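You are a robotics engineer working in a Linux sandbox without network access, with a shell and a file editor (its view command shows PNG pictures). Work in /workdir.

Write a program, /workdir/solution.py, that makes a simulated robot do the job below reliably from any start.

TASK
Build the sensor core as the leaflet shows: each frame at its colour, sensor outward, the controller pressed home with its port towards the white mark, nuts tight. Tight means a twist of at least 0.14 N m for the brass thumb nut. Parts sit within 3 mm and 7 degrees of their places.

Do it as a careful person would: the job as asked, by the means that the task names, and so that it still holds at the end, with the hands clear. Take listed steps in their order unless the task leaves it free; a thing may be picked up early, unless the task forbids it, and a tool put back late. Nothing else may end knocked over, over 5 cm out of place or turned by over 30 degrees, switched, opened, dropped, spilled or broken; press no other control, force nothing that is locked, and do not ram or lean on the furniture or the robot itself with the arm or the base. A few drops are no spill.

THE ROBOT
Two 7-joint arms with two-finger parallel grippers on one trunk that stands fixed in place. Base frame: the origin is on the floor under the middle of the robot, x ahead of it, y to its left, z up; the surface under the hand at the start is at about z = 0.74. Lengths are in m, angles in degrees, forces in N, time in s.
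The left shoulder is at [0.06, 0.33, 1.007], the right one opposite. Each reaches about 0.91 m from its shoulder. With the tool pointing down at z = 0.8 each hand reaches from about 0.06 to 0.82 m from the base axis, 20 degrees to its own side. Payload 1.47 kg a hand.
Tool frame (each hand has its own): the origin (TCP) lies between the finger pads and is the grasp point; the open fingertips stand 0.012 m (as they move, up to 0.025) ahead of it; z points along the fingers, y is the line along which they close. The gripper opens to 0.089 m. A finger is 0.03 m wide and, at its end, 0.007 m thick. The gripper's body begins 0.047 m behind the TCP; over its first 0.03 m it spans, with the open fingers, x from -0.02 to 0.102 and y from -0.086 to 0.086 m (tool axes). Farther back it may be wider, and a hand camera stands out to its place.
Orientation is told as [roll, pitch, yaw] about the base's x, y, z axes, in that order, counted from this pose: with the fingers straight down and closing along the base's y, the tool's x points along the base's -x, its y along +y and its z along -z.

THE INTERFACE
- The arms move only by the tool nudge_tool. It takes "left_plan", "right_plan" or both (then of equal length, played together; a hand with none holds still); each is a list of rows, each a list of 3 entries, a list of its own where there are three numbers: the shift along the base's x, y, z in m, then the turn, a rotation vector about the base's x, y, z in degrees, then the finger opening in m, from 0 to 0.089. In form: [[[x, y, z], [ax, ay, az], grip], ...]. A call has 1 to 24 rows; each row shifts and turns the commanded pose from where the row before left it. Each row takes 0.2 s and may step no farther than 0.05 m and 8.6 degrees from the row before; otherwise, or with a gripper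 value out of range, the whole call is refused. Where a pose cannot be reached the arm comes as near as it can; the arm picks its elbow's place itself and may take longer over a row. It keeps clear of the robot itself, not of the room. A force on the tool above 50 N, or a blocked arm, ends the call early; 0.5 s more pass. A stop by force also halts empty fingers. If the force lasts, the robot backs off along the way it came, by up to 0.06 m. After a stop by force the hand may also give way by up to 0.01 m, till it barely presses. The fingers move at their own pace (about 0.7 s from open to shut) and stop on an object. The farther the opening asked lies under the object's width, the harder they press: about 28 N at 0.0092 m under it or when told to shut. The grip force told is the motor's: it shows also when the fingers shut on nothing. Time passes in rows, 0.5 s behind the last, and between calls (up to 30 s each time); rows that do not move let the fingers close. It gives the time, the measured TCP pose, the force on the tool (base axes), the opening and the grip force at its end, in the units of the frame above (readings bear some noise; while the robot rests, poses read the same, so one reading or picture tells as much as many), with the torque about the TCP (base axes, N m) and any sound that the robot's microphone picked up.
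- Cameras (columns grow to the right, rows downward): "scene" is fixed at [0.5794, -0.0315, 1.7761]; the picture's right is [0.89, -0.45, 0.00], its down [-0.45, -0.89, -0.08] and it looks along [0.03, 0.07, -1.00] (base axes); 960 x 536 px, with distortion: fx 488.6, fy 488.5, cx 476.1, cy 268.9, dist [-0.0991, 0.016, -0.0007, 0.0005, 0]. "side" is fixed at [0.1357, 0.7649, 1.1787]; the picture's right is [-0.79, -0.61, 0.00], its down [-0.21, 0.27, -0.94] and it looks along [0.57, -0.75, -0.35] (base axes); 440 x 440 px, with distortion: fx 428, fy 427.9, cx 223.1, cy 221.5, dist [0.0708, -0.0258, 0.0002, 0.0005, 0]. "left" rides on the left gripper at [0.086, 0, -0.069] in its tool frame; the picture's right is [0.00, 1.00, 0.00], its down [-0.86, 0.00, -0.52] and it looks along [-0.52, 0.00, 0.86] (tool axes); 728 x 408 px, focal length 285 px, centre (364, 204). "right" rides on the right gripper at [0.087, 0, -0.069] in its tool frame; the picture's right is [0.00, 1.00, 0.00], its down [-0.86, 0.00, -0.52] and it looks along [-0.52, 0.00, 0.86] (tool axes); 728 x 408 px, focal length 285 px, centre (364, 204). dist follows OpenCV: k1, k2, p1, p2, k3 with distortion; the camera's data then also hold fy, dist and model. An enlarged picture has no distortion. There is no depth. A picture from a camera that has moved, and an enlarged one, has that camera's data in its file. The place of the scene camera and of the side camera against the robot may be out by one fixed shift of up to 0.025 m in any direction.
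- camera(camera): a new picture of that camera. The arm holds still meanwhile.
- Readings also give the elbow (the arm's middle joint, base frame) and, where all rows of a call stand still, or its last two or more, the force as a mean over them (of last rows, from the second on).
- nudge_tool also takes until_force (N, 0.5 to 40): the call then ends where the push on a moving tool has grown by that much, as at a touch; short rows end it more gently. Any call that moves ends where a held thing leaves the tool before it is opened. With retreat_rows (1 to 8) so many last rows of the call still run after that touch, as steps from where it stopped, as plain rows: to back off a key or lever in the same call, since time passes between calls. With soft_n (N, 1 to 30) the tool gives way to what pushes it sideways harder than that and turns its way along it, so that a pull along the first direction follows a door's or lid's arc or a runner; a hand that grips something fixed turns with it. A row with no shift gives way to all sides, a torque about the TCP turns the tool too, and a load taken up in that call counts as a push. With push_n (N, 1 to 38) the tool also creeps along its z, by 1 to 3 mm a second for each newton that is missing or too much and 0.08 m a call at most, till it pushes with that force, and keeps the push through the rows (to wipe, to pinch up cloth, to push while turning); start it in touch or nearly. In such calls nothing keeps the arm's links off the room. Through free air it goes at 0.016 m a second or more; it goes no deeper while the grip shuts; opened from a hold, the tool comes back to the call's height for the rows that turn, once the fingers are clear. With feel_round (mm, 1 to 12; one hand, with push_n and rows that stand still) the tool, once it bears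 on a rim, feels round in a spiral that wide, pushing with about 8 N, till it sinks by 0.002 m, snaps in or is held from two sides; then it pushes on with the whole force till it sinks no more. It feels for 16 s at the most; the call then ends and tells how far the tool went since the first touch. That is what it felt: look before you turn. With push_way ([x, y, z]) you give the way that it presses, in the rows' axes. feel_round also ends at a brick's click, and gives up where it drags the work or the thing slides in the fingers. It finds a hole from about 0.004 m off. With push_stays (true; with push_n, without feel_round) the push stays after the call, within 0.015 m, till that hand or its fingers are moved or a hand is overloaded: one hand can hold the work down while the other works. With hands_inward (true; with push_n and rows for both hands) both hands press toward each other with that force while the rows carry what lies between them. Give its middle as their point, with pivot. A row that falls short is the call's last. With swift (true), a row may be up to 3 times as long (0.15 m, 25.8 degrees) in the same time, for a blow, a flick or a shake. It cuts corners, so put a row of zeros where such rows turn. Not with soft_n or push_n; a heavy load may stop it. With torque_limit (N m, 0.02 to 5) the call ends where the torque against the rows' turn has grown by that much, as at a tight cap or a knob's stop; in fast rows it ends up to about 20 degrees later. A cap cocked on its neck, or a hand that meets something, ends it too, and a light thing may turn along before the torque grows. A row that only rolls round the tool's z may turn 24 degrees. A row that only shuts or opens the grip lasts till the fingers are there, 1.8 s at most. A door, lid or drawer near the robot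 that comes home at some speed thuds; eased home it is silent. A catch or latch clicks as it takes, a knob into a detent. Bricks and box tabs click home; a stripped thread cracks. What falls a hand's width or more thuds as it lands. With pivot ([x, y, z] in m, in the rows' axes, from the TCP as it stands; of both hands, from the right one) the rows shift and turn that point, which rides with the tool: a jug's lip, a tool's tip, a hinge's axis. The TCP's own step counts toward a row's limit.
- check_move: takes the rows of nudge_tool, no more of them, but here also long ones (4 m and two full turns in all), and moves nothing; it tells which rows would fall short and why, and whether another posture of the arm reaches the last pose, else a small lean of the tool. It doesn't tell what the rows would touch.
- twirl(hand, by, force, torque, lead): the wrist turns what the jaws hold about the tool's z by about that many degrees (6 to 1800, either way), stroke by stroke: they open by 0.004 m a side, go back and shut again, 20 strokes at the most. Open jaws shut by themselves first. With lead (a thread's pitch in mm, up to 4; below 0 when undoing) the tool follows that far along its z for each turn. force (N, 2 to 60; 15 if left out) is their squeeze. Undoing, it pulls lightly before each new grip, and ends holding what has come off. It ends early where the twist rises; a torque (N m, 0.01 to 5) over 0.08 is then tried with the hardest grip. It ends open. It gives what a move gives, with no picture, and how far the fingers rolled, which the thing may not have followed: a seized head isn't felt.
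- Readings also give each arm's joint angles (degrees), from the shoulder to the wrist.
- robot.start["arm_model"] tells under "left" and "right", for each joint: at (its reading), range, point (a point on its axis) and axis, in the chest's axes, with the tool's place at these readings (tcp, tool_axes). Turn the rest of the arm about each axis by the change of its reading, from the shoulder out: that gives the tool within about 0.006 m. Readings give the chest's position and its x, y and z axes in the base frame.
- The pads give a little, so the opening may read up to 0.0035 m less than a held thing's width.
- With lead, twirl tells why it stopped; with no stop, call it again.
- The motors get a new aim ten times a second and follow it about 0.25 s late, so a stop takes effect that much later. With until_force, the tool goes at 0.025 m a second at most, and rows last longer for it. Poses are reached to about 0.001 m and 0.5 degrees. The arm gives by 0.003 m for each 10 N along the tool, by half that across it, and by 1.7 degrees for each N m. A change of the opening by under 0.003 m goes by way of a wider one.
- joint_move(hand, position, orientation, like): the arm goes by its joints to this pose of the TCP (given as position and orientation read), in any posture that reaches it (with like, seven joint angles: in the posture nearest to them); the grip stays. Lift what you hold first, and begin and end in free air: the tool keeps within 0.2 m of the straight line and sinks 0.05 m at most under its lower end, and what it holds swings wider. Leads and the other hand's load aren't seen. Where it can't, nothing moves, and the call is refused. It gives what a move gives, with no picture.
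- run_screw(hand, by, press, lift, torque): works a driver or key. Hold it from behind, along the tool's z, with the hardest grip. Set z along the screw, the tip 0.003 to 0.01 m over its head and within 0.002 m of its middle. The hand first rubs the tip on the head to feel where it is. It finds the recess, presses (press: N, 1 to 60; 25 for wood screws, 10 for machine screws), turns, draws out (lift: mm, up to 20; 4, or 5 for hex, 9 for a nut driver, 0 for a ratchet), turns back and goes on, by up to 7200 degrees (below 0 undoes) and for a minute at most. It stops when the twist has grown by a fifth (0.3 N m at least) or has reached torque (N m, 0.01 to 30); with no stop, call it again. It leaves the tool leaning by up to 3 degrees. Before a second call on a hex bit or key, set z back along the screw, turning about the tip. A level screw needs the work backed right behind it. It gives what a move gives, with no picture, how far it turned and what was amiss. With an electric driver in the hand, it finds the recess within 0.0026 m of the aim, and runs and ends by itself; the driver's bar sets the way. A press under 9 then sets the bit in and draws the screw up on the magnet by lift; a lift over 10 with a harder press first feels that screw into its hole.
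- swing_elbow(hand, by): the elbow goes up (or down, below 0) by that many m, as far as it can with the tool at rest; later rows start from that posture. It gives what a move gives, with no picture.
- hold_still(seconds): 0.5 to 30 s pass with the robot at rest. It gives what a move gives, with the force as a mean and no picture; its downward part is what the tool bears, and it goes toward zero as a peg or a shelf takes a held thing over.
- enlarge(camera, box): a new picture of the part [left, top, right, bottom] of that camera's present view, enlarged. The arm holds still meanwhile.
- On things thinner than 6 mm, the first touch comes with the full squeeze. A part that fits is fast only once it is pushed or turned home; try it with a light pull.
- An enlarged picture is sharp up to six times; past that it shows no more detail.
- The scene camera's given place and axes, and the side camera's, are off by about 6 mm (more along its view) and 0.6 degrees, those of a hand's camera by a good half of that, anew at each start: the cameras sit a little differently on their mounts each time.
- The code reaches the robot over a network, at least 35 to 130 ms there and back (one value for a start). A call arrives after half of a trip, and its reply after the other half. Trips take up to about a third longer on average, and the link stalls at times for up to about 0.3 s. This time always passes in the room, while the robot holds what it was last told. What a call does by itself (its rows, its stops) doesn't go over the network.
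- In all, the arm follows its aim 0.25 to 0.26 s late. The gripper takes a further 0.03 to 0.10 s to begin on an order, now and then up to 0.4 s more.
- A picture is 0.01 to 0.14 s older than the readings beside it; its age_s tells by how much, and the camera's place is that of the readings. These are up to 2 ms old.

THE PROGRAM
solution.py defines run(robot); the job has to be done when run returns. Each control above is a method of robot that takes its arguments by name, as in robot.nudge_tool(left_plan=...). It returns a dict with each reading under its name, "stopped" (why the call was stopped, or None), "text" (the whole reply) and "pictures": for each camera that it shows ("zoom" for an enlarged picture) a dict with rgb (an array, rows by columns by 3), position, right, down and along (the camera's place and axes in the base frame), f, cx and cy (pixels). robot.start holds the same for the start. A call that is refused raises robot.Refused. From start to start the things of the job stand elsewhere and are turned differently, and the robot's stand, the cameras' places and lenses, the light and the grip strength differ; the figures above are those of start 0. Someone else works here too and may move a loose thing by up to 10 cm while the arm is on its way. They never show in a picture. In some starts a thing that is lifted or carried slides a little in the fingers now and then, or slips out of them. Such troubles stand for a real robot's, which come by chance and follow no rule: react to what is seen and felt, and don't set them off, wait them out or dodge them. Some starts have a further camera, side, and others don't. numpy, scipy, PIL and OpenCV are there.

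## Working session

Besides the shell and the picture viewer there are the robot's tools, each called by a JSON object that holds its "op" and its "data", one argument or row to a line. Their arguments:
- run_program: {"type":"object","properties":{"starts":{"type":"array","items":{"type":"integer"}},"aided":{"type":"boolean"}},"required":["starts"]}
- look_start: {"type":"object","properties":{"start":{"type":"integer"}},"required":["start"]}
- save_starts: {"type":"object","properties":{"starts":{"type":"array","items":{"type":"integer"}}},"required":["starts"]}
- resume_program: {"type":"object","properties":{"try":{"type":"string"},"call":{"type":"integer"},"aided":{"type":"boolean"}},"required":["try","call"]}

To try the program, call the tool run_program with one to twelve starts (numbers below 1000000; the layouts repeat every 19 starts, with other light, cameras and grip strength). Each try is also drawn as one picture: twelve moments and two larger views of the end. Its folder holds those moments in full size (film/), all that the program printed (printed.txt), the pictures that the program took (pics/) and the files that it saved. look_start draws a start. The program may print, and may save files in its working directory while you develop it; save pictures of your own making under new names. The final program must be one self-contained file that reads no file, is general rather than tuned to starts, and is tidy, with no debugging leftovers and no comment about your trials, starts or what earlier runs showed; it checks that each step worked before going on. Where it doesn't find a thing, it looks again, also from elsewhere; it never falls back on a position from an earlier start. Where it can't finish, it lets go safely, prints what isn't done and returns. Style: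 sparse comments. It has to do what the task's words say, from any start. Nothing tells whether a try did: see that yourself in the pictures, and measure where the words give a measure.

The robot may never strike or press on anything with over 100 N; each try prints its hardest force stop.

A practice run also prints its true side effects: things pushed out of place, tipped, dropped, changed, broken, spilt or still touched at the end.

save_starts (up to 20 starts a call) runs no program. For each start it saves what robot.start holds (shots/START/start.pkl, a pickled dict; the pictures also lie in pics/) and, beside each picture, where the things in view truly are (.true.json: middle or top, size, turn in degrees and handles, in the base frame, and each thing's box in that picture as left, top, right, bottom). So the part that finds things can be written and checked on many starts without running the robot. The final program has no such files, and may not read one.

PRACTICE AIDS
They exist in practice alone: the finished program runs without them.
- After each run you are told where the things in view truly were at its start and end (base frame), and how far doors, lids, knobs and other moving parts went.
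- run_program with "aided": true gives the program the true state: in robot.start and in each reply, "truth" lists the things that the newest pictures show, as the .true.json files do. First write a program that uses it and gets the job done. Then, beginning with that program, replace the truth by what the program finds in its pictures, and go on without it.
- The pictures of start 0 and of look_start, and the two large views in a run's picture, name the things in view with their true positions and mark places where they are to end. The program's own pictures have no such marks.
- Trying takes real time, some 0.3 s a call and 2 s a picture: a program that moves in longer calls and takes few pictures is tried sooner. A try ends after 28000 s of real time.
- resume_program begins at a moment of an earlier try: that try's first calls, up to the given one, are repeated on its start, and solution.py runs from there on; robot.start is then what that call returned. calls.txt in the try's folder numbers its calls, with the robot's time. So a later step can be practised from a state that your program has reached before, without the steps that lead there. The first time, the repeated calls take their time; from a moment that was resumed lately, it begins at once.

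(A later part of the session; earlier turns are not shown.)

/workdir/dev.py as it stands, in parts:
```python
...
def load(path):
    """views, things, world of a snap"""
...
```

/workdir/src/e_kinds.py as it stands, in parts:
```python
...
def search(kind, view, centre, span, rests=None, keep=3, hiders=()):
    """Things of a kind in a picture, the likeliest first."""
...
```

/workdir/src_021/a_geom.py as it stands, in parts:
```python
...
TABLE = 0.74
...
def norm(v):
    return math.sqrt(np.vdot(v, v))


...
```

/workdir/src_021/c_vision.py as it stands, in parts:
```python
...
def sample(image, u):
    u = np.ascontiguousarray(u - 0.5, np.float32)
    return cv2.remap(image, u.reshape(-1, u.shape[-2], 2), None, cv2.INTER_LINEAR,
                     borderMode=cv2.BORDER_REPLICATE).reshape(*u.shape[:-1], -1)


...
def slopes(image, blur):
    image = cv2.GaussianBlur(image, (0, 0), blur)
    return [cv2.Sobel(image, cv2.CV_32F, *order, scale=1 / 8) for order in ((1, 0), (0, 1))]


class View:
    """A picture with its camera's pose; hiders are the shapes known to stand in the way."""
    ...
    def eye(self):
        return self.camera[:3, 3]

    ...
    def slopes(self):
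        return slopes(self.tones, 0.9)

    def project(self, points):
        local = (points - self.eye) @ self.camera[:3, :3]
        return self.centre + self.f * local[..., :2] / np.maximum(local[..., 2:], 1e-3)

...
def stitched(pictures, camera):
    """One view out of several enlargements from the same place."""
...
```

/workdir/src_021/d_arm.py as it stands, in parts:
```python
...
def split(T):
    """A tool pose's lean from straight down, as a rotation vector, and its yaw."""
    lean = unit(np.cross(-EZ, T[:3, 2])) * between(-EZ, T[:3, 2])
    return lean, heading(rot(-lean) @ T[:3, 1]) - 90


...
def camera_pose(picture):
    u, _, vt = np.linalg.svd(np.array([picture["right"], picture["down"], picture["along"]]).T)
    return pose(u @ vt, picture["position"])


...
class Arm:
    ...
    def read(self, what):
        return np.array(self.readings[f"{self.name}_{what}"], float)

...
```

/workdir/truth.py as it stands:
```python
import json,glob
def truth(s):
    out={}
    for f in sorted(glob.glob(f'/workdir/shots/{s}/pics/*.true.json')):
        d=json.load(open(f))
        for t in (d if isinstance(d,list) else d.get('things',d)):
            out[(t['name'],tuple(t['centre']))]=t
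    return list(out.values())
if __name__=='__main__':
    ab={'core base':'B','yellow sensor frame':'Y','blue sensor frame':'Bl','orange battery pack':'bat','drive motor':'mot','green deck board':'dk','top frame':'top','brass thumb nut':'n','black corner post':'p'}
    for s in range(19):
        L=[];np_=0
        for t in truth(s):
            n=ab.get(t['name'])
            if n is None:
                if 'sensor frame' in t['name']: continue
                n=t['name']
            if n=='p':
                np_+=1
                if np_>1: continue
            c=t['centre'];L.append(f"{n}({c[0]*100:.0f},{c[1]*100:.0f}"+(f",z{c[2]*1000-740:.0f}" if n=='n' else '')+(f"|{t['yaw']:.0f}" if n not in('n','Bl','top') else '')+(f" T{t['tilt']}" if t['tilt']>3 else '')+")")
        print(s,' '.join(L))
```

```bash
cd /workdir && grep -n "twirl\|TROUBLE\|step nut\|located <nut\|confirm 0" runs/018_start12/log.txt | awk '/step nut/{f=1} f' | cut -c1-170; python3 - <<'EOF'
import glob,re
for d in sorted(glob.glob('runs/0[12][819]_start*')):
    t=open(d+'/log.txt').read()
    m=re.search(r'frames \[(.*?)\] \[',t)
    if not m: continue
    a={c:float(y) for c,y in re.findall(r'<(\w+) frame \(.*?\|([-\d.]+)',m[1])}
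    out=[]
    for c in a:
        m=re.search(r'located <'+c+r' frame \(.*?\|([-\d.]+)',t)
        out.append('-' if not m else 'ok' if abs((float(m[1])-a[c]+180)%360-180)<20 else 'X')
    print(d[5:],*out,end=' | ')
EOF
cat s1.py
```

```text
462:1039 #714 [real 1343 cpu 82] ==== step nut
464:1054 #721 located <nut (689.1,-318.1,740.8|-5.0 t0.5) s0.90> from [<nut (689.3,-318.6,740.0|-5.2) s0.92> <nut (689.3,-318.6,740.0|-0.3) s0.91> <nut (687.0,-315.6,748.
487:1146 #749 twirl (536.9,23.6,869.6|-132.3 t179.4) 349 900 None
488:1204 #750 twirl (536.1,22.6,868.3|-132.9 t179.3) 349 900 None
489:1270 #751 twirl (536.0,22.5,867.1|16.4 t179.2) 200 560 the twist at the wrist rose to the torque asked for
491:1275 #758 confirm 0.83 (536.1,23.0,835.6|-102.3 t0.2)
494:1275 #758 [real 1923 cpu 86] ==== step nut
496:1290 #765 located <nut (533.5,-240.7,746.8|-87.9 t51.0) s0.86> from [<nut (533.4,-240.2,745.9|-83.3 t48.0) s0.78> <nut (528.9,-242.0,740.0|6.8) s0.73> <nut (528.9,-24
509:1333 #789 located <nut (439.8,-140.1,741.2|30.5 t2.0) s0.92> from [<nut (440.1,-140.7,740.0|-0.0) s0.90> <nut (439.4,-140.1,741.2|30.4 t3.1) s0.89> <nut (436.8,-139.1
534:1421 #817 twirl (558.0,114.7,869.4|-132.8 t179.4) -5.44 900 None
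535:1487 #818 twirl (557.4,114.4,866.8|46.8 t179.5) 175 900 None
536:1546 #819 twirl (557.4,114.9,866.3|24.3 t179.6) 198 533 it turns too hard, or the strokes slip, at about 0.17 N m
537:1549 #822 TROUBLE the nut is not tight
539:1564 #829 located <nut (558.3,115.1,835.8|-107.7 t1.5) s0.83> from [<nut (558.5,115.6,834.7|-107.0) s0.91>] was <nut (557.2,114.4,834.7|-102.6) s0.92>
547:1636 #838 twirl (558.2,116.1,864.8|-107.2 t179.8) 96 900 None
548:1710 #839 twirl (558.0,117.4,865.6|-84.4 t179.0) 119 665 it turns too hard, or the strokes slip, at about 0.19 N m
549:1712 #842 TROUBLE the nut is not tight
551:1721 #848 located <nut (558.1,115.9,835.9|-102.5 t1.3) s0.78> from [<nut (558.4,116.4,834.7|-102.3) s0.85> <nut (578.8,135.0,745.9|125.8 t48.0) s0.28>] was <nut (557.
559:1796 #858 twirl (557.5,115.8,865.4|59.3 t179.9) 263 558 None
560:1854 #859 twirl (557.5,115.7,865.1|-120.4 t179.7) 82.9 900 None
561:1912 #860 twirl (558.1,116.6,865.6|-119.8 t179.1) 83.4 720 None
562:1974 #861 twirl (558.4,117.1,866.1|-120.0 t178.8) 83.1 540 None
563:1977 #864 TROUBLE the nut is not tight
565:1985 #870 located <nut (558.8,116.5,835.6|-102.0 t0.9) s0.79> from [<nut (559.0,116.8,834.7|-102.3) s0.86>] was <nut (557.2,114.4,834.7|-102.6) s0.78>
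577:2002 #881 TROUBLE the nut slipped out of the fingers
579:2016 #889 located <nut (589.1,73.9,749.5|-1.7 t0.8) s0.37> from [<nut (589.6,74.5,748.0|-0.8) s0.68> <nut (573.9,192.7,748.0|0.2) s0.65> <nut (592.8,71.6,740.0|0.0) s
585:2035 #902 located <nut (593.4,164.9,749.5|-171.9 t86.0) s0.28> from [<nut (600.2,180.6,745.9|-63.3 t48.0) s0.46> <nut (593.5,165.1,750.9|-170.5 t90.0) s0.45> <nut (59
588:2047 #908 located <nut (532.9,49.6,748.5|-172.3 t89.6) s0.51> from [<nut (533.7,50.7,750.9|-173.9 t90.0) s0.70> <nut (613.8,84.1,745.9|-65.6 t48.0) s0.47> <nut (604.7
591:2047 #908 TROUBLE the nut cannot be gripped where it lies
593:2072 #914 located <nut (533.0,48.6,750.6|-172.8 t90.9) s0.56> from [<nut (533.4,50.6,748.5|-174.9 t90.0) s0.75> <nut (532.8,48.9,750.9|-172.1 t90.0) s0.62> <nut (533.
596:2072 #914 TROUBLE the nut cannot be gripped where it lies
598:2100 #920 located <nut (532.8,49.1,750.3|-173.2 t87.5) s0.62> from [<nut (532.7,48.9,750.5|-174.4 t90.0) s0.62> <nut (532.3,48.8,750.9|-175.7 t90.0) s0.60> <nut (529.
601:2100 #920 TROUBLE the nut cannot be gripped where it lies
603:2129 #926 located <nut (532.9,49.2,750.2|-172.5 t87.4) s0.65> from [<nut (532.8,48.9,750.9|-171.7 t90.0) s0.64> <nut (532.6,48.9,750.5|-174.6 t90.0) s0.63> <nut (534.
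606:2129 #926 TROUBLE the nut cannot be gripped where it lies
011_start7 - - - - | 018_start0 X X X X | 018_start1 ok ok X ok | 018_start12 X X X X | 018_start14 X X X X | 018_start15 X X X X | 018_start16 X ok X ok | 018_start2 X X X X | 018_start4 X X X X | 018_start6 ok ok X X | 018_start7 X X X X | 018_start8 ok X X X | 018_start9 X X X X | 019_start0 X - - - | 019_start1 ok - - - | 019_start10 X X - - | 019_start11 - - - - | 019_start13 X X - - | 019_start2 - - - - | 019_start3 - - - - | 019_start4 X X X X | 019_start5 - - - - | 019_start6 ok X - - | 019_start7 - - - - | 019_start8 - - - - | 021_start20 X X X X | 021_start21 X X X X | 021_start22 X X X X | 021_start24 X X X X | 021_start28 X X X X | 021_start29 X X X X | 021_start30 - - - - | 021_start31 X X X X | 021_start32 X X X X | 021_start35 ok X X X | 021_start36 X X X X | 021_start37 X X X X | 
POS = {0: [0.3783, -0.1016, 1.0829], 1: [0.3774, -0.2674, 1.0797], 2: [0.4326, -0.1648, 1.0305], 3: [0.4464, -0.1217, 0.9914], 4: [0.3786, -0.1, 1.0736], 5: [0.4907, -0.0722, 0.9842], 6: [0.4316, -0.2712, 1.0768], 7: [0.4094, -0.216, 1.033], 8: [0.4382, -0.1489, 1.0552], 9: [0.4347, -0.1597, 1.0672], 10: [0.4216, -0.1912, 1.0773], 11: [0.4203, -0.1941, 1.015], 12: [0.4048, -0.2242, 1.0818], 13: [0.4411, -0.1397, 1.0079], 14: [0.4561, -0.0787, 0.9839], 15: [0.4406, -0.142, 1.0468], 16: [0.354, -0.2979, 1.0928], 17: [0.447, -0.1198, 0.9979], 18: [0.4138, -0.2074, 1.0508]}
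def scenario(b, steps, PLAN):
    n = min(POS, key=lambda n: norm(np.array(POS[n]) - b.robot.start["right_position"]))
    idx, drops = PLAN[n]
    note("scenario", n)
    _D["limit"] = PLAN.get("limit", 2700)
    lift0 = b.lift
    def lift(arm, height=0.025):
        lift0(arm, height)
        todo = drops.get(arm.load.kind.name.split()[0])
        spec = todo.pop(0) if todo else None
        if spec:
            up, far = spec
            top = b.above_all(arm, arm.aim)
            top = lifted(arm.aim, (top - arm.aim)[2, 3] * up)
            rows = arm.rows(arm.aim, arm.line(arm.aim, top, 0.02))
            if far:
                arm.play(rows); b.check_hold(arm)
                way = unit((b.core.middle - arm.load.middle) * (1, 1, 0))
                rows = arm.rows(arm.aim, arm.line(arm.aim, shifted(arm.aim, way * (far + 0.07)), 0.035))
            for r in rows[-3 if far else -2:]: r[2] = arm.pinch.width * MM + 0.005
            arm.play(rows)
            b.robot.hold_still(seconds=1)
            arm.fingers(0)
            note("DROPPED", spec, arm.gap)
            b.check_hold(arm)
    b.lift = lift
    return n, [steps[i] for i in idx]

P4 = [4, 5, 6, 7]
def only(b, steps):
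    n, left = scenario(b, steps, {
        0: (P4 + [8, 9], dict(blue=[(1, 0)], green=[(1, 0.1)])),
        1: (P4 + [8, 9], dict(blue=[(1, 0.12)], green=[(1, 0)])),
        2: (P4 + [12, 13, 14], {}),
        3: (P4, dict(post=[(1, 0.1), None, None, (1, 0.06)])),
        4: (P4 + [8, 9, 10, 11], dict(yellow=[(1, 0)])),
        5: ([0, 1, 2, 3], dict(battery=[(1, 0)], motor=[(1, 0)], deck=[(1, 0)], controller=[(1, 0)])),
        6: (P4 + [8, 9], dict(blue=[(0.5, 0)], green=[(1, 0.05)])),
        7: (P4 + [12, 13], dict(top=[(1, 0)], nut=[(1, 0.08)])),
        8: ([0, 1, 2, 3], dict(battery=[(1, 0.06)], motor=[(1, 0.06)], deck=[(1, 0.06)], controller=[(1, 0.06)])),
        10: (P4 + [8, 9], dict(blue=[(1, 0.15)], green=[(1, 0.15)])),
        11: (P4 + [12, 13], dict(post=[(1, 0), None, (1, 0)], top=[(1, 0.06)])),
        13: (P4 + [8, 9, 10], dict(green=[(1, 0)], red=[(1, 0)])),
    })
    if n == 2:
        b.things.append(Thing(NUT, at(512, -175, 0, 0) @ at(z=740), 0.99)) if not any(norm(t.middle[:2] - (0.512, -0.175)) < 0.02 for t in b.loose(NUT)) else None
        for t in b.loose(NUT):
            if norm(t.middle[:2] - (0.512, -0.175)) < 0.02: t.score = 0.99
    if n == 11:
        t0 = b.tighten
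        def tighten(arm, step, runs):
            b.tighten = t0
            t0(arm, step, [(900, 15)])
        b.tighten = tighten
    return left
```

```bash
cd /workdir && python3 - <<'EOF'
import glob,re
for d in sorted(glob.glob('runs/021_start*')):
    L=open(d+'/log.txt').read().split('\n');core=''
    for i,l in enumerate(L):
        m=re.search(r' core [\d.]+ \(([-\d.]+),([-\d.]+)',l) or re.search(r'calibrated \w+ \(.*?\) \(([-\d.]+),([-\d.]+)',l)
        if m: core=(float(m[1]),float(m[2]))
        if 'slipped' in l:
            print(d[9:],l.split('TROUBLE the ')[1][:10],'core',core)
            k=0
            for x in L[i+1:]:
                if 'grasp' in x and 'at grasp' not in x: print('     ',x[:90]);break
                if ('located' in x or 'TROUBLE' in x) and k<4: k+=1;print('     ',re.sub(r'from \[.*\] was','was',x)[:170])
EOF
```

```text
start20 motor slip core (530.7, -59.2)
      285 #147 located <motor (693.0,68.9,758.1|-58.6 t90.2) s0.65> 0.54 was <motor (591.7,-21.3,740.0|-179.4 t0.1) s1.00>
      298 #150 located <motor (723.2,35.4,745.0|-161.1 t94.2) s0.51> 0.5 was <motor (591.7,-21.3,740.0|-179.4 t0.1) s1.00>
      298 #150 grasp left 254 55 w34.8 (677.6,55.4,781.8|-149.4 t170.2)
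start20 deck slipp core (530.3, -60.1)
      488 #243 located <deck (716.2,-209.4,739.7|-131.5 t0.7) s0.89> 0.83 was <deck (657.3,-243.0,740.0|-94.3 t0.1) s1.00>
      488 #243 grasp right 27 15 w40 (706.7,-201.0,768.2|-41.5 t180.0)
start20 nut slippe core (529.6, -61.3)
      1291 #808 located <nut (517.2,-326.0,740.4|3.6 t1.9) s0.91> 0.84 was <nut (517.9,-326.8,740.0|-2.3) s0.92>
      1291 #808 grasp right 3 0 w22 (517.0,-325.9,769.4|63.6 t180.0)
start21 battery sl core (520.5, 70.5)
      198 #101 located <battery (647.2,145.2,756.2|29.2 t179.2) s0.79> 0.89 was <battery (736.4,80.5,740.0|-20.0 t0.1) s1.00>
      198 #101 grasp left 472 53 w27.4 (650.5,147.1,769.7|-150.9 t165.0)
start21 motor slip core (520.4, 70.5)
      537 #274 located <motor (398.1,2.9,739.7|-115.1 t0.9) s0.67> 0.79 was <motor (398.8,1.8,740.1|-136.0 t0.2) s1.00>
      537 #274 grasp left 30 0 w34.8 (398.1,2.6,771.2|-25.1 t180.0)
start21 controller core (523.1, 70.7)
      760 #413 located <controller (649.7,-184.6,752.6|93.0 t78.6) s0.48> 0.55 was <controller (567.3,-75.0,740.0|128.9) s1.00>
      765 #416 located <controller (620.3,-104.4,765.5|-34.6 t87.7) s0.49> 0.36 was <controller (567.3,-75.0,740.0|128.9) s1.00>
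      765 #416 TROUBLE the controller cannot be gripped where it lies
      792 #425 located <controller (604.0,-179.5,788.8|-59.5 t89.0) s0.47> 0.31 was <controller (649.7,-184.6,752.6|93.0 t78.6) s0.60>
      858 #453 grasp right 8 0 w29.1 (417.3,-133.5,770.1|178.9 t180.0)
start24 yellow fra core (407.8, 137.0)
      976 #674 located <yellow frame (450.6,423.7,781.0|-160.3 t91.2) s0.68> 0.52 was <yellow frame (450.1,419.4,781.6|-159.6 t92.4) s1.00>
      976 #674 grasp left 462 36 w8.3 (406.0,436.8,792.5|-71.0 t144.0)
start28 nut slippe core (539.4, 50.5)
      1838 #929 located <nut (405.9,-167.0,753.0|1.8 t179.1) s0.86> 0.76 was <nut (403.6,-165.9,740.0|-0.9) s0.88>
      1838 #929 grasp right 485 60 w22 (401.4,-175.2,768.8|-118.1 t170.0)
start30 controller core (423.9, 57.3)
      383 #232 located <controller (535.8,-169.5,738.5|69.2 t1.8) s0.22> 0.1 was <controller (533.8,-208.6,752.7|-26.1 t180.0) s0.62>
      414 #241 located <controller (483.2,-263.8,777.7|-86.0 t80.1) s0.29> 0.22 was <controller (543.1,-184.6,753.7|18.3 t80.0) s0.65>
      422 #244 located <controller (529.8,-214.4,737.3|-113.8 t49.3) s0.46> 0.5 was <controller (543.1,-184.6,753.7|18.3 t80.0) s0.65>
      431 #247 located <controller (539.1,-161.0,800.1|-2.4 t78.1) s0.31> 0.18 was <controller (543.1,-184.6,753.7|18.3 t80.0) s0.65>
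start31 controller core (500.2, 80.5)
      458 #264 located <controller (615.1,70.7,775.1|-29.5 t73.9) s0.28> 0.41 was <controller (490.5,8.8,740.0|47.0 t0.1) s1.00>
      482 #277 located <controller (637.1,99.2,753.1|144.7 t173.0) s0.90> 0.83 was <controller (636.6,100.4,752.7|-36.5 t180.0) s0.79>
      482 #277 grasp left 674 18 w29.1 (636.1,99.7,767.1|-35.4 t179.4)
start31 controller core (500.2, 80.5)
      566 #325 located <controller (479.6,-61.1,752.4|-131.4 t173.8) s0.89> 0.81 was <controller (480.0,-60.6,754.5|-132.4 t174.9) s1.00>
      566 #325 grasp left 698 45 w29.1 (482.0,-59.0,768.6|-131.2 t174.9)
start31 controller core (500.2, 80.5)
      656 #371 located <controller (514.1,-82.1,740.0|-129.3 t0.9) s0.80> 0.82 was <controller (478.7,-61.6,754.3|-134.3 t175.4) s1.00>
      656 #371 grasp left 9 0 w29.1 (514.0,-82.1,769.8|-129.3 t180.0)
start32 red frame  core (499.7, 38.1)
      812 #563 located <red frame (501.1,320.0,785.6|5.7 t91.3) s0.82> 0.69 was <red frame (501.1,319.8,781.5|5.8 t90.0) s1.00>
      812 #563 grasp left 30 0 w2 (501.1,318.8,837.9|5.7 t178.7)
start35 motor slip core (499.1, -86.5)
      231 #129 located <motor (680.1,-162.9,739.8|-37.4 t0.8) s0.55> 0.69 was <motor (678.6,-163.2,740.0|141.7 t0.1) s1.00>
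      231 #129 grasp right 10 0 w34.8 (680.0,-162.7,771.4|52.6 t180.0)
start35 motor slip core (499.1, -86.5)
      273 #149 located <motor (625.6,-172.4,739.5|86.0 t0.4) s0.63> 0.7 was <motor (596.4,-119.8,740.0|-37.4) s1.00>
      273 #149 grasp right 33 0 w34.8 (625.6,-172.3,771.1|-4.0 t180.0)
start36 battery sl core (489.4, 100.1)
      184 #102 located <battery (709.2,-57.6,739.7|96.4 t2.5) s0.82> 0.74 was <battery (708.2,-56.7,740.0|90.3) s1.00>
      184 #102 grasp right 17 0 w27.4 (708.1,-57.9,770.1|-83.6 t177.7)
```

```bash
cd /workdir && grep -n "cannot look" -B2 runs/021_start30/log.txt | head -5 | cut -c1-200; cat > t40.py <<'EOF'
from dev import *
import sys
def gained(before, after):
    change=np.linalg.norm(np.dstack(slopes(after.tones-before.tones,1.3)),axis=-1)
    present=np.linalg.norm(np.dstack(slopes(after.tones,1.3)),axis=-1)
    return np.minimum(change,present)
ims=[]
for d,a,b in (('021_start30',25,35),('021_start30',1,25),('021_start21',1,53)):
    vs=[]
    for k in (a,b):
        tiles=pickle.load(open(f'runs/{d}/k{k:03d}_overview.pkl','rb'))['tiles'];vs.append(stitched(tiles,camera_pose(tiles[0])))
    x,y=np.meshgrid(np.arange(.25,.9,.001),np.arange(.58,-.55,-.001));P=np.stack([x,y,np.full_like(x,TABLE)],-1)
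    pl=[View(dict(rgb=sample(v.rgb,v.project(P)),f=1,cx=0,cy=0),np.eye(4)) for v in vs]
    g=gained(*pl);print(np.percentile(g,[50,90,99,99.9]))
    ims.append(cv2.resize(np.clip(g/.06*255,0,255).astype(np.uint8),None,fx=.5,fy=.5,interpolation=cv2.INTER_AREA))
cv2.imwrite('v/a.jpg',np.hstack(ims))
EOF
python3 t40.py
```

```text
252-1320 #539 located <controller (834.3,91.9,767.1|13.6 t84.3) s0.53> 0.41 from [<controller (867.8,107.9,753.7|11.7 t80.0) s0.56> <controller (883.3,107.1,752.7|73.4 t180.0) s0.27> <controller (874.
253-1320 #539   snap k091_close
254:1320 #539 TROUBLE the left hand cannot look there
--
256-1343 #548 located <controller (837.9,89.8,773.4|-1.2 t78.2) s0.35> 0.33 from [<controller (866.4,107.2,753.7|-0.0 t80.0) s0.47> <controller (880.4,107.4,752.7|-112.0 t180.0) s0.34>] was <controlle
[0.002 0.003 0.006 0.009]
[0.002 0.007 0.055 0.225]
[0.002 0.007 0.115 0.256]
```

View /workdir/v/a.jpg

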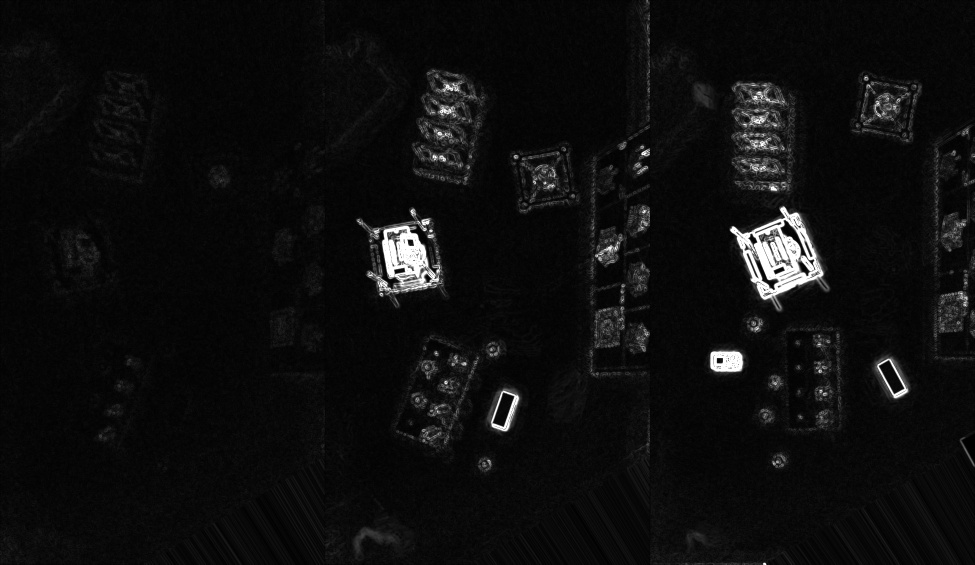

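```bash
cd /workdir && wc -l src/*.py dbg.py && cat src/a_geom.py src/b_models.py
```

```text
   253 src/a_geom.py
   221 src/b_models.py
   295 src/c_vision.py
   257 src/d_arm.py
   243 src/e_kinds.py
   351 src/f_bench.py
   319 src/g_hands.py
   376 src/h_build.py
    62 dbg.py
  2377 total
"""Builds the sensor core: finds each part by its edges, picks it up and seats it."""
import math
import re
from dataclasses import dataclass
from functools import cached_property, lru_cache
from itertools import chain, compress, permutations, product, takewhile
from operator import itemgetter

import cv2
import numpy as np
from scipy.spatial.transform import Rotation

MM = 1e-3
TABLE = 0.74
EX, EY, EZ = np.eye(3)
DOWN = np.diag([-1.0, 1.0, -1.0])
FIRST = itemgetter(0)


class Trouble(Exception):
    """A move did not work; it is worth another try."""


class Lost(Exception):
    """The job cannot go on."""


# ---------------------------------------------------------------- geometry

def rot(vector):
    return cv2.Rodrigues(np.radians(np.asarray(vector, float)))[0]


def rotvec(R):
    return Rotation.from_matrix(R).as_rotvec(degrees=True)


def rz(angle):
    return rot(EZ * angle)


def pose(R=None, p=(0, 0, 0)):
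    T = np.eye(4)
    if R is not None:
        T[:3, :3] = R
    T[:3, 3] = p
    return T


def at(x=0.0, y=0.0, z=0.0, yaw=0.0):
    """A pose from millimetres and a heading."""
    return pose(rz(yaw), np.array([x, y, z]) * MM)


def inv(T):
    return pose(T[:3, :3].T, -T[:3, :3].T @ T[:3, 3])


def apply(T, points):
    return np.asarray(points) @ T[:3, :3].T + T[:3, 3]


def shifted(T, shift):
    return pose(T[:3, :3], T[:3, 3] + shift)


def lifted(T, height):
    return shifted(T, EZ * height)


def turned(T, vector, about):
    R = rot(vector)
    return pose(R @ T[:3, :3], about + R @ (T[:3, 3] - about))


def unit(v):
    return v / np.maximum(np.linalg.norm(v, axis=-1, keepdims=True), 1e-12)


def norm(v):
    return math.sqrt(np.vdot(v, v))


def wrap(angle, period=360.0):
    return (angle + period / 2) % period - period / 2


def heading(v):
    return math.degrees(math.atan2(v[1], v[0]))


def towards(angle):
    return rz(angle)[:, 0]


def between(a, b):
    return math.degrees(math.acos(max(-1, min(1, a @ b / (norm(a) * norm(b))))))


def rect(x0, x1, y0, y1, radius=0.0):
    if not radius:
        return np.array([[x0, y0], [x1, y0], [x1, y1], [x0, y1]], float)
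    centres = rect(x0 + radius, x1 - radius, y0 + radius, y1 - radius)
    return np.array([c + radius * towards(180 + 90 * k + a)[:2]
                     for k, c in enumerate(centres) for a in (0, 30, 60, 90)])


def circle(x, y, radius):
    n = int(np.clip(radius * 3, 12, 48))
    return np.array([(x, y) + radius / np.cos(np.pi / n) * towards(360 * k / n)[:2] for k in range(n)])


def quarters(points):
    return [np.asarray(points, float) @ rz(90 * k)[:2, :2].T for k in range(4)]


def sides(polygon):
    return zip(polygon, np.roll(polygon, -1, 0))


class Shape:
    """The edges that show in a picture and the convex solids that hide or block, built in mm."""

    def __init__(self, step=2.0):
        self.step, self.rows, self.solids, self.marks = step, [], [], []

    def edge(self, a, b, face, other=None, smooth=False):
        a, b = np.array(a, float), np.array(b, float)
        count = max(1, int(norm(b - a) / self.step + 0.37))
        for k in range(count):
            point = (a + (b - a) * (k + 0.5) / count) * MM
            self.rows.append([*point, *unit(b - a), *face, *(face if other is None else other), smooth])

    def paint(self, polygon, z, face=EZ, closed=True):
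        for a, b in list(sides(polygon))[:None if closed else -1]:
            self.edge([*a, z], [*b, z], face)

    def mark(self, colour, spots, z):
        self.marks += [(colour, np.array([x, y, z + 0.4]) * MM) for x, y in spots]

    def walls(self, polygon, z0, z1, rims="oo", hole=False, closed=True):
        """Edges of an anticlockwise outline drawn out from z0 to z1.

        The lower and the upper rim each count always (a), only as the outline (o) or never (-).
        """
        along = unit(np.roll(polygon, -1, 0) - polygon)
        out = np.c_[along[:, 1], -along[:, 0], np.zeros(len(polygon))] * (-1 if hole else 1)
        for k, (a, b) in enumerate(list(sides(polygon))[:None if closed else -1]):
            for kind, z, face in zip(rims, (z0, z1), (-EZ, EZ)):
                if kind != "-":
                    self.edge([*a, z], [*b, z], face, out[k], kind == "o")
            if not hole and z1 - z0 > 4:
                self.edge([*a, z0], [*a, z1], out[k - 1], out[k], True)

    def rolled(self, x, y, radius, z, up):
        """Outlines of the four rounded edges round a box's top or bottom."""
        for k, (reach, half) in enumerate(((x, y), (y, x)) * 2):
            R = rz(90 * k)
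            for a in range(0, 91, 15):
                point, first, second = (rot(-EY * up * b)[:, 0] for b in (a, max(a - 7.5, 0), min(a + 7.5, 90)))
                middle = [reach, 0, z] + radius * point
                self.edge(R @ (middle - EY * half), R @ (middle + EY * half), R @ first, R @ second, True)

    def solid(self, polygon, z0, z1):
        polygon = polygon[::max(1, len(polygon) // 12)]
        along = unit(np.roll(polygon, -1, 0) - polygon)
        out = np.c_[along[:, 1], -along[:, 0], np.zeros(len(polygon))]
        limits = np.r_[(out[:, :2] * polygon).sum(1), z1, -z0]
        corners = np.array([[*p, z] for p in polygon for z in (z0, z1)])
        self.solids.append((np.vstack([out, EZ, -EZ]), limits * MM, corners * MM))

    def prism(self, polygon, z0, z1, rims="oo"):
        self.walls(polygon, z0, z1, rims)
        self.solid(polygon, z0, z1)

    def include(self, other, T):
        """Takes in another shape's edges and solids at that pose."""
        R, rows = T[:3, :3], other.table
        self.rows += np.c_[apply(T, rows[:, :3]), rows[:, 3:12] @ np.kron(np.eye(3), R.T), rows[:, 12]].tolist()
        self.solids += [(normals @ R.T, limits + normals @ R.T @ T[:3, 3], apply(T, corners))
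                        for normals, limits, corners in other.solids]

    @cached_property
    def table(self):
        return np.array(self.rows)

    @cached_property
    def corners(self):
        return np.vstack([s[2] for s in self.solids])

    @cached_property
    def middle(self):
        return (self.corners.min(0) + self.corners.max(0)) / 2

    @cached_property
    def radius(self):
        return np.linalg.norm(self.corners - self.middle, axis=1).max()

    @cached_property
    def skin(self):
        """Points over the solids' surfaces."""
        points = []
        for _, _, corners in self.solids:
            low, high = corners[::2], corners[1::2]
            ring = np.vstack([np.linspace(a, b, int(norm(b - a) / 0.004) + 1, endpoint=False)
                              for a, b in sides(low)])
            height = high[0, 2] - low[0, 2]
            points += [ring + EZ * h for h in np.linspace(0, height, int(height / 0.005) + 2)]
            core = (ring[::2] + ring.mean(0)) / 2
            points += [core, core + EZ * height]
        return np.vstack(points)

    def hides(self, points, eye, margin):
        hidden = np.zeros(len(points), bool)
        if not (np.linalg.norm(np.cross(unit(points - eye), self.middle - eye), axis=1) < self.radius + margin).any():
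            return hidden
        for normals, limits, _ in self.solids:
            room = limits + margin - points @ normals.T
            rate = (eye - points) @ normals.T
            t = room / np.where(np.abs(rate) < 1e-9, 1e-9, rate)
            enter = np.where(rate <= -1e-9, t, 0).max(1)
            leave = np.where(rate > -1e-9, t, 1).min(1)
            hidden |= np.maximum(enter, 0) < leave
        return hidden

    def telling(self, eye):
        """Which colour marks count from there: not hidden, nor meant to lie beside the shape and in line with it."""
        points = np.array([point for _, point in self.marks])
        beside = np.array([" " in name and self.gap(point[None]) > 0.003 for name, point in self.marks])
        return ~self.hides(points, eye, 0) & ~(beside & self.hides(points, 2 * points - eye, 0.002))

    def gap(self, points):
        """About how far the nearest of the points is from the solids."""
        return min((points @ normals.T - limits).max(1).min() for normals, limits, _ in self.solids)

    def seen(self, T, eye, hiders=(), most=700):
        """Edge points in sight from the eye, with their directions, in the base frame."""
        rows = self.table
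        local = apply(inv(T), eye)
        ray = unit(local - rows[:, :3])
        first, second = (ray * rows[:, 6:9]).sum(1) > 0.02, (ray * rows[:, 9:12]).sum(1) > 0.02
        keep = np.where(rows[:, 12] > 0, first ^ second, first | second)
        rows = rows[keep & (np.abs((ray * rows[:, 3:6]).sum(1)) < 0.96)]
        if len(rows) > most:
            rows = rows[np.linspace(0, len(rows) - 1, most).astype(int)]
        rows = rows[~self.hides(rows[:, :3], local, -0.25 * MM)]
        points, along = apply(T, rows[:, :3]), rows[:, 3:6] @ T[:3, :3].T
        for shape, where in hiders:
            back = inv(where)
            free = ~shape.hides(apply(back, points), apply(back, eye), 0.3 * MM)
            points, along = points[free], along[free]
        return points, along


# ---------------------------------------------------------------- the parts, in mm

FLOOR, PLATE, ROD, ROD_TIP, SUPPORT, POST = 7.7, 8.5, 47.0, 106.0, 40.3, 84.0
SLOTS = (-66, -22, 22, 66)
SIDES = {"yellow": 0, "green": 90, "blue": 180, "red": 270}


def base_shape():
    s = Shape(2.5)
    s.solid(rect(-62, 62, -62, 62), 0, PLATE - 0.2)
    for strip in quarters([[59.9, 29.9], [51.3, 29.9], [51.3, -29.9], [59.9, -29.9]]):
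        s.paint(strip, PLATE, closed=False)
    for colour, spots in zip(SIDES, quarters([[56.5, -22], [56.5, 0], [56.5, 22]])):
        s.mark(colour, spots, PLATE)
    for x, y in quarters([ROD, ROD]):
        s.prism(circle(x, y, 2.8), PLATE, 93, "--")
        s.prism(circle(x, y, 3.0), 94, ROD_TIP - 2, "--")
    s.walls(rect(-32.2, 32.2, -33.7, -4.3), PLATE, PLATE + 3.3, hole=True)
    s.walls(np.array([[-35, -19], [-35, -36], [35, -36], [35, -19]]), PLATE, PLATE + 3.3, closed=False)
    s.walls(circle(0, 19.5, 18.25), PLATE, PLATE + 3.3, hole=True)
    s.walls(circle(0, 19.5, 20.3), PLATE, PLATE + 3.3)
    for x, y in ((38.5, 11), (-38.5, 0)):
        s.prism(rect(x - 3.4, x + 3.4, -17.9, 17.9), PLATE, SUPPORT, "-a")
        s.prism(circle(x, y, 1.9), SUPPORT, 46, "--")
    for bracket in quarters([[40.1, 60.4], [40.1, 56.6], [56.6, 56.6], [56.6, 40.1], [60.4, 40.1]]):
        s.walls(bracket, PLATE, PLATE + 3.9, closed=False)
    return s


def battery_shape():
    s = Shape()
    s.prism(rect(-31.2, 31.2, -13.7, 13.7, 3.2), 2.7, 13.6, "--")
    s.solid(rect(-28.5, 28.5, -11, 11), 0, 16.3)
    s.rolled(28.5, 11, 2.7, 13.6, 1)
    s.rolled(28.5, 11, 2.7, 2.7, -1)
    s.paint(rect(7.5, 26.6, -10.7, 10.7), 16.3)
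    s.mark("orange", [*rect(-24, -12, -7, 7), *rect(-6, 2, -7, 7)], 16.3)
    s.mark("orange", [*rect(-20, 20, -12.6, 12.6), (-30, 0)], 15.5)
    s.mark("not orange", rect(12, 22, -6, 6), 16.3)
    s.mark("not orange", [*rect(-18, 18, -23, 23), (-41, 0), (41, 0)], 8)
    s.mark("orange", [*rect(-22, 22, -6, 6), *rect(-10, 14, -4, 4)], -0.8)
    s.mark("orange", [*rect(-26, 26, -14, 14), *rect(-31.6, 31.6, -5, 5)], 8)
    for z in (-10, 26):
        s.mark("not orange", [(-15, 0), (15, 0)], z)
    return s


def motor_shape():
    s = Shape(1.5)
    s.prism(circle(0, 0, 17.4), 0, 18)
    s.solid(rect(-12.5, 12.5, -12.5, 12.5), 22.6, 24.2)
    for i in (-1, 1):
        s.prism(rect(*sorted((i * 7.3, i * 13.1)), -5.05, 5.05), 24.2, 27.6, "-a")
        s.paint(circle(0, i * 9.6, 3.2), 24.7)
        s.mark("not dark", [(i * 10.2, -2), (i * 10.2, 2)], 27.6)
        for j in (-1, 1):
            ear = [(i * 11.9, j * 11.5) + 4.7 * towards(heading((i, j)) + a)[:2] for a in range(-90, 91, 20)]
            s.paint(np.array(ear), 24.2, closed=False)
            s.solid(circle(i * 11.9, j * 11.5, 4.6), 22.6, 24.2)
    s.mark("dark", [*rect(-8, 8, -10, 10), *rect(-3, 3, -3, 3)], 24.2)
    s.mark("dark", quarters([15, 0]), 18)
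    s.mark("not dark", quarters([26, 0]) + quarters([20, 20]), 12)
    s.mark("dark", quarters([10, 0]), -0.8)
    s.mark("dark", quarters([18.2, 0]) + quarters([12.9, 12.9]), 6)
    s.mark("not dark", [(-6, 0), (6, 0)], -10)
    return s


def deck_shape():
    s = Shape()
    s.prism(rect(-43, 43, -22, 22, 2), 0, 1.6, "--")
    for outline in (rect(-43, 43, -22, 22, 2), circle(38.6, 11, 2.35), circle(-38.6, 0, 2.35)):
        s.paint(outline, 1.6)
        s.paint(outline, 0, -EZ)
    s.paint(np.array([[42.3, 5.6], [28.3, 5.6], [28.3, -20.4], [42.3, -20.4]]), 1.6, closed=False)
    s.prism(rect(-20, 20, 11, 14.5), 1.6, 10.1)
    s.prism(rect(-20, 20, -14.5, -11), 1.6, 10.1)
    s.mark("green", [*rect(-37, -28, -15, 15), (-33, 8), (-33, -8), (0, 0), (31, 17), (-12, 19), (12, -19)], 1.6)
    s.mark("green", [*rect(-33, 33, -14, 0), *rect(-12, 12, -13, 13)], -0.8)
    s.mark("not green", rect(32, 38, -15, 0), 1.6)
    s.mark("not green", [*rect(-25, 25, -30, 30), (-51, 0), (51, 0)], 1.6)
    return s


def controller_shape():
    s = Shape(1.5)
    s.prism(rect(-25.9, 25.9, -14.55, 14.55, 2), 8, 9.6)
    s.prism(rect(-18.5, -1.15, -7.85, 7.85), 9.6, 12.7, "-a")
    s.prism(rect(20.4, 26.4, -3.9, 3.9), 9.6, 12.2, "-a")
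    for i in (-1, 1):
        s.solid(rect(-19, 19, i * 12.7 - 1.2, i * 12.7 + 1.2), 0, 8)
        for j in (-1, 1):
            s.paint(circle(i * 23.2, j * 11.85, 1.4), 9.6)
            s.paint(circle(i * 23.2, j * 11.85, 1.4), 8, -EZ)
    s.mark("dark", [*rect(3, 10, -8, 8), *rect(-22.5, 15, -5, 5), (6, 0), (12, 0)], 9.6)
    s.mark("dark", [*rect(-14, -6, -4, 4), *rect(6, 20, -4, 4)], 7.2)
    s.mark("not dark", rect(-14, -6, -4, 4), 12.7)
    s.mark("not dark", [*rect(-15, 15, -23, 23), (-34, 0), (34, 0)], 5)
    return s


def post_shape():
    s = Shape(1.2)
    s.solid(rect(-8.9, 8.9, -8.9, 8.9), 0, POST)
    for z, face in ((POST, EZ), (0, -EZ)):
        s.paint(circle(0, 0, 3.3), z, face)
        for notch in quarters([[8.9, -1.5], [4.9, -1.5], [4.9, 1.5], [8.9, 1.5]]):
            s.paint(notch, z, face, closed=False)
        for k, i in product(range(4), (-1, 1)):
            R = rz(90 * k)
            s.edge(R @ [8.9, i * 1.8, z], R @ [8.9, i * 8.1, z], face, R @ EX)
    s.step = 3.5
    s.walls(rect(-8.9, 8.9, -8.9, 8.9, 0.8), 0, POST, "--")
    for z in (8, 30, 54, 76):
        s.mark("dark", quarters([9.4, 0]), z)
    s.mark("not dark", quarters([21, 0]), -2)
    s.mark("not dark", quarters([21, 0]), POST + 2)
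    return s


def frame_shape(colour):
    """Lies in the xy plane, its top towards y and its sensor towards z."""
    s = Shape(2.5)
    s.walls(np.vstack(quarters([[41.5, -26.5], [41.5, 26.5]])), -1, 1, "aa")
    corner = [[41.5, 26.5], [26.5, 41.5], [25.5, 33.2], [33.2, 25.5]]
    for block in [*quarters(rect(33.2, 41.5, -26.5, 26.5)), *quarters(corner), rect(-14.9, 14.9, -11.9, 11.9)]:
        s.solid(block, -1, 1)
    for z, face in ((1, EZ), (-1, -EZ)):
        for line in ([[33.2, -22], [33.2, 22]], [[19.65, 16], [27.65, 24]], [[16, 19.65], [24, 27.65]]):
            for copy in quarters(line):
                s.paint(copy, z, face, closed=False)
        for i in (-1, 1):
            s.edge([i * 14.9, -10, z], [i * 14.9, 10, z], face)
            s.edge([-9, i * 11.9, z], [9, i * 11.9, z], face)
        s.mark(colour, np.vstack(quarters([[37.3, -18], [37.3, 18]])), z * 1.4 - 0.4)
    s.mark(colour, rect(-7, 7, -4, 4), -1.8)
    s.mark("not " + colour, rect(-7, 7, -4, 4), 2.7)
    s.step = 1.5
    s.prism(rect(-12.7, 12.7, -8.7, 8.7, 2.5), 1, 2.7, "-a")
    return s


def top_shape():
    s = Shape(2.5)
    for line in ([[51.5, -34], [51.5, 34]], [[42.7, -32], [42.7, 32]], [[56.9, 39], [56.9, 54.9]],
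                 [[54.9, 56.9], [39, 56.9]], [[22.7, 19], [37.7, 34]], [[19, 22.7], [34, 37.7]]):
        for copy in quarters(line):
            s.paint(copy, 3, closed=False)
    for x, y in quarters([ROD, ROD]):
        s.paint(circle(x, y, 3.55), 3)
    for block in quarters(rect(42.7, 51.5, -37, 37)) + quarters(rect(37, 56.9, 37, 56.9)):
        s.solid(block, 0, 3)
    s.prism(circle(0, 0, 21.8), 3, 5.8)
    s.prism(circle(0, 0, 11), 5.8, 29.1, "-o")
    s.mark("dark", quarters([17, 0]) + quarters([12, 12]), 5.8)
    s.mark("dark", quarters([5, 5]), 29.1)
    s.mark("not dark", quarters([33, 0]) + quarters([24, 24]), 3)
    return s


def nut_shape():
    s = Shape(1.5)
    s.prism(circle(0, 0, 11), 3.3, 12.2)
    s.prism(circle(0, 0, 7), 0, 2.7, "a-")
    s.paint(circle(0, 0, 3.65), 12.8)
    s.paint(circle(0, 0, 3.65), 0, -EZ)
    s.mark("brass", quarters([8, 0]) + quarters([5, 5]), 12.8)
    s.mark("brass", quarters([9, 0]) + quarters([6.5, 6.5]), 2.4)
    s.mark("not brass", quarters([18, 0]) + quarters([13, 13]), 7)
    return s


def collar_shape():
    """The ring that shows only on a nut that lies upside down."""
    s = Shape(1)
    s.paint(circle(0, 0, 7), 0, -EZ)
    s.solids = nut_shape().solids
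    return s


def stand_shape():
    s = Shape(4)
    s.prism(rect(-52, 52, -96, 96), 0, 8, "oa")
    for y in (-72, -24, 24, 72):
        s.prism(circle(-24, y, 2.4), 8, 14, "--")
        s.mark("dark", [(24, y)], 30)
        s.mark("dark", [(24, y)], 80)
    s.mark("beige", [(x, y) for x in (-45, -2, 45) for y in (-89, -48, 0, 48, 89)], 8)
    s.mark("not beige", [*rect(-64, 64, -60, 60), *rect(-30, 30, -108, 108)], 4)
    return s


def rack_shape():
    s = Shape(4)
    s.prism(rect(-50, 50, -88, 88), 0, 22, "aa")
    s.mark("beige", [(x, y) for x in (-43, 43) for y in (-82, -44, 0, 44, 82)], 22)
    s.mark("not beige", [*rect(-66, 66, -60, 60), *rect(-30, 30, -105, 105)], 10)
    for y in SLOTS:
        s.paint(rect(-42.3, 42.3, y - 1.3, y + 1.3), 22)
        s.mark("vivid", [(-15, y - 1), (15, y - 1)], 83)
    return s


@lru_cache
def hand_shape(gap):
    """The gripper in its tool frame, open by a whole number of millimetres."""
    s, inner, tip = Shape(), gap / 2, fingertip(gap * MM) / MM
    for i in (-1, 1):
        for half, thick, back, front in ((15, 6.5, 10, 0), (15, 12.5, 41, 10), (9, 21, 65, 36)):
            s.solid(rect(-half, half, *sorted((i * inner, i * (inner + thick)))), tip - back, tip - front)
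    s.solid(rect(-8, 8, -54 - 0.4 * gap, 54 + 0.4 * gap), -77, -37)
    s.solid(rect(-21, 21, -46, 46), -77, -47)
    s.solid(rect(-40, 40, -50, 50, 20), -200, -77)
    s.solid(rect(20, 106, -16, 16), -115, -66)
    return s


def fingertip(gap):
    """How far the fingertips stand ahead of the TCP."""
    return np.interp(gap / MM, (30, 45, 60, 75, 89), (25, 23.5, 21, 17, 12)) * MM
```

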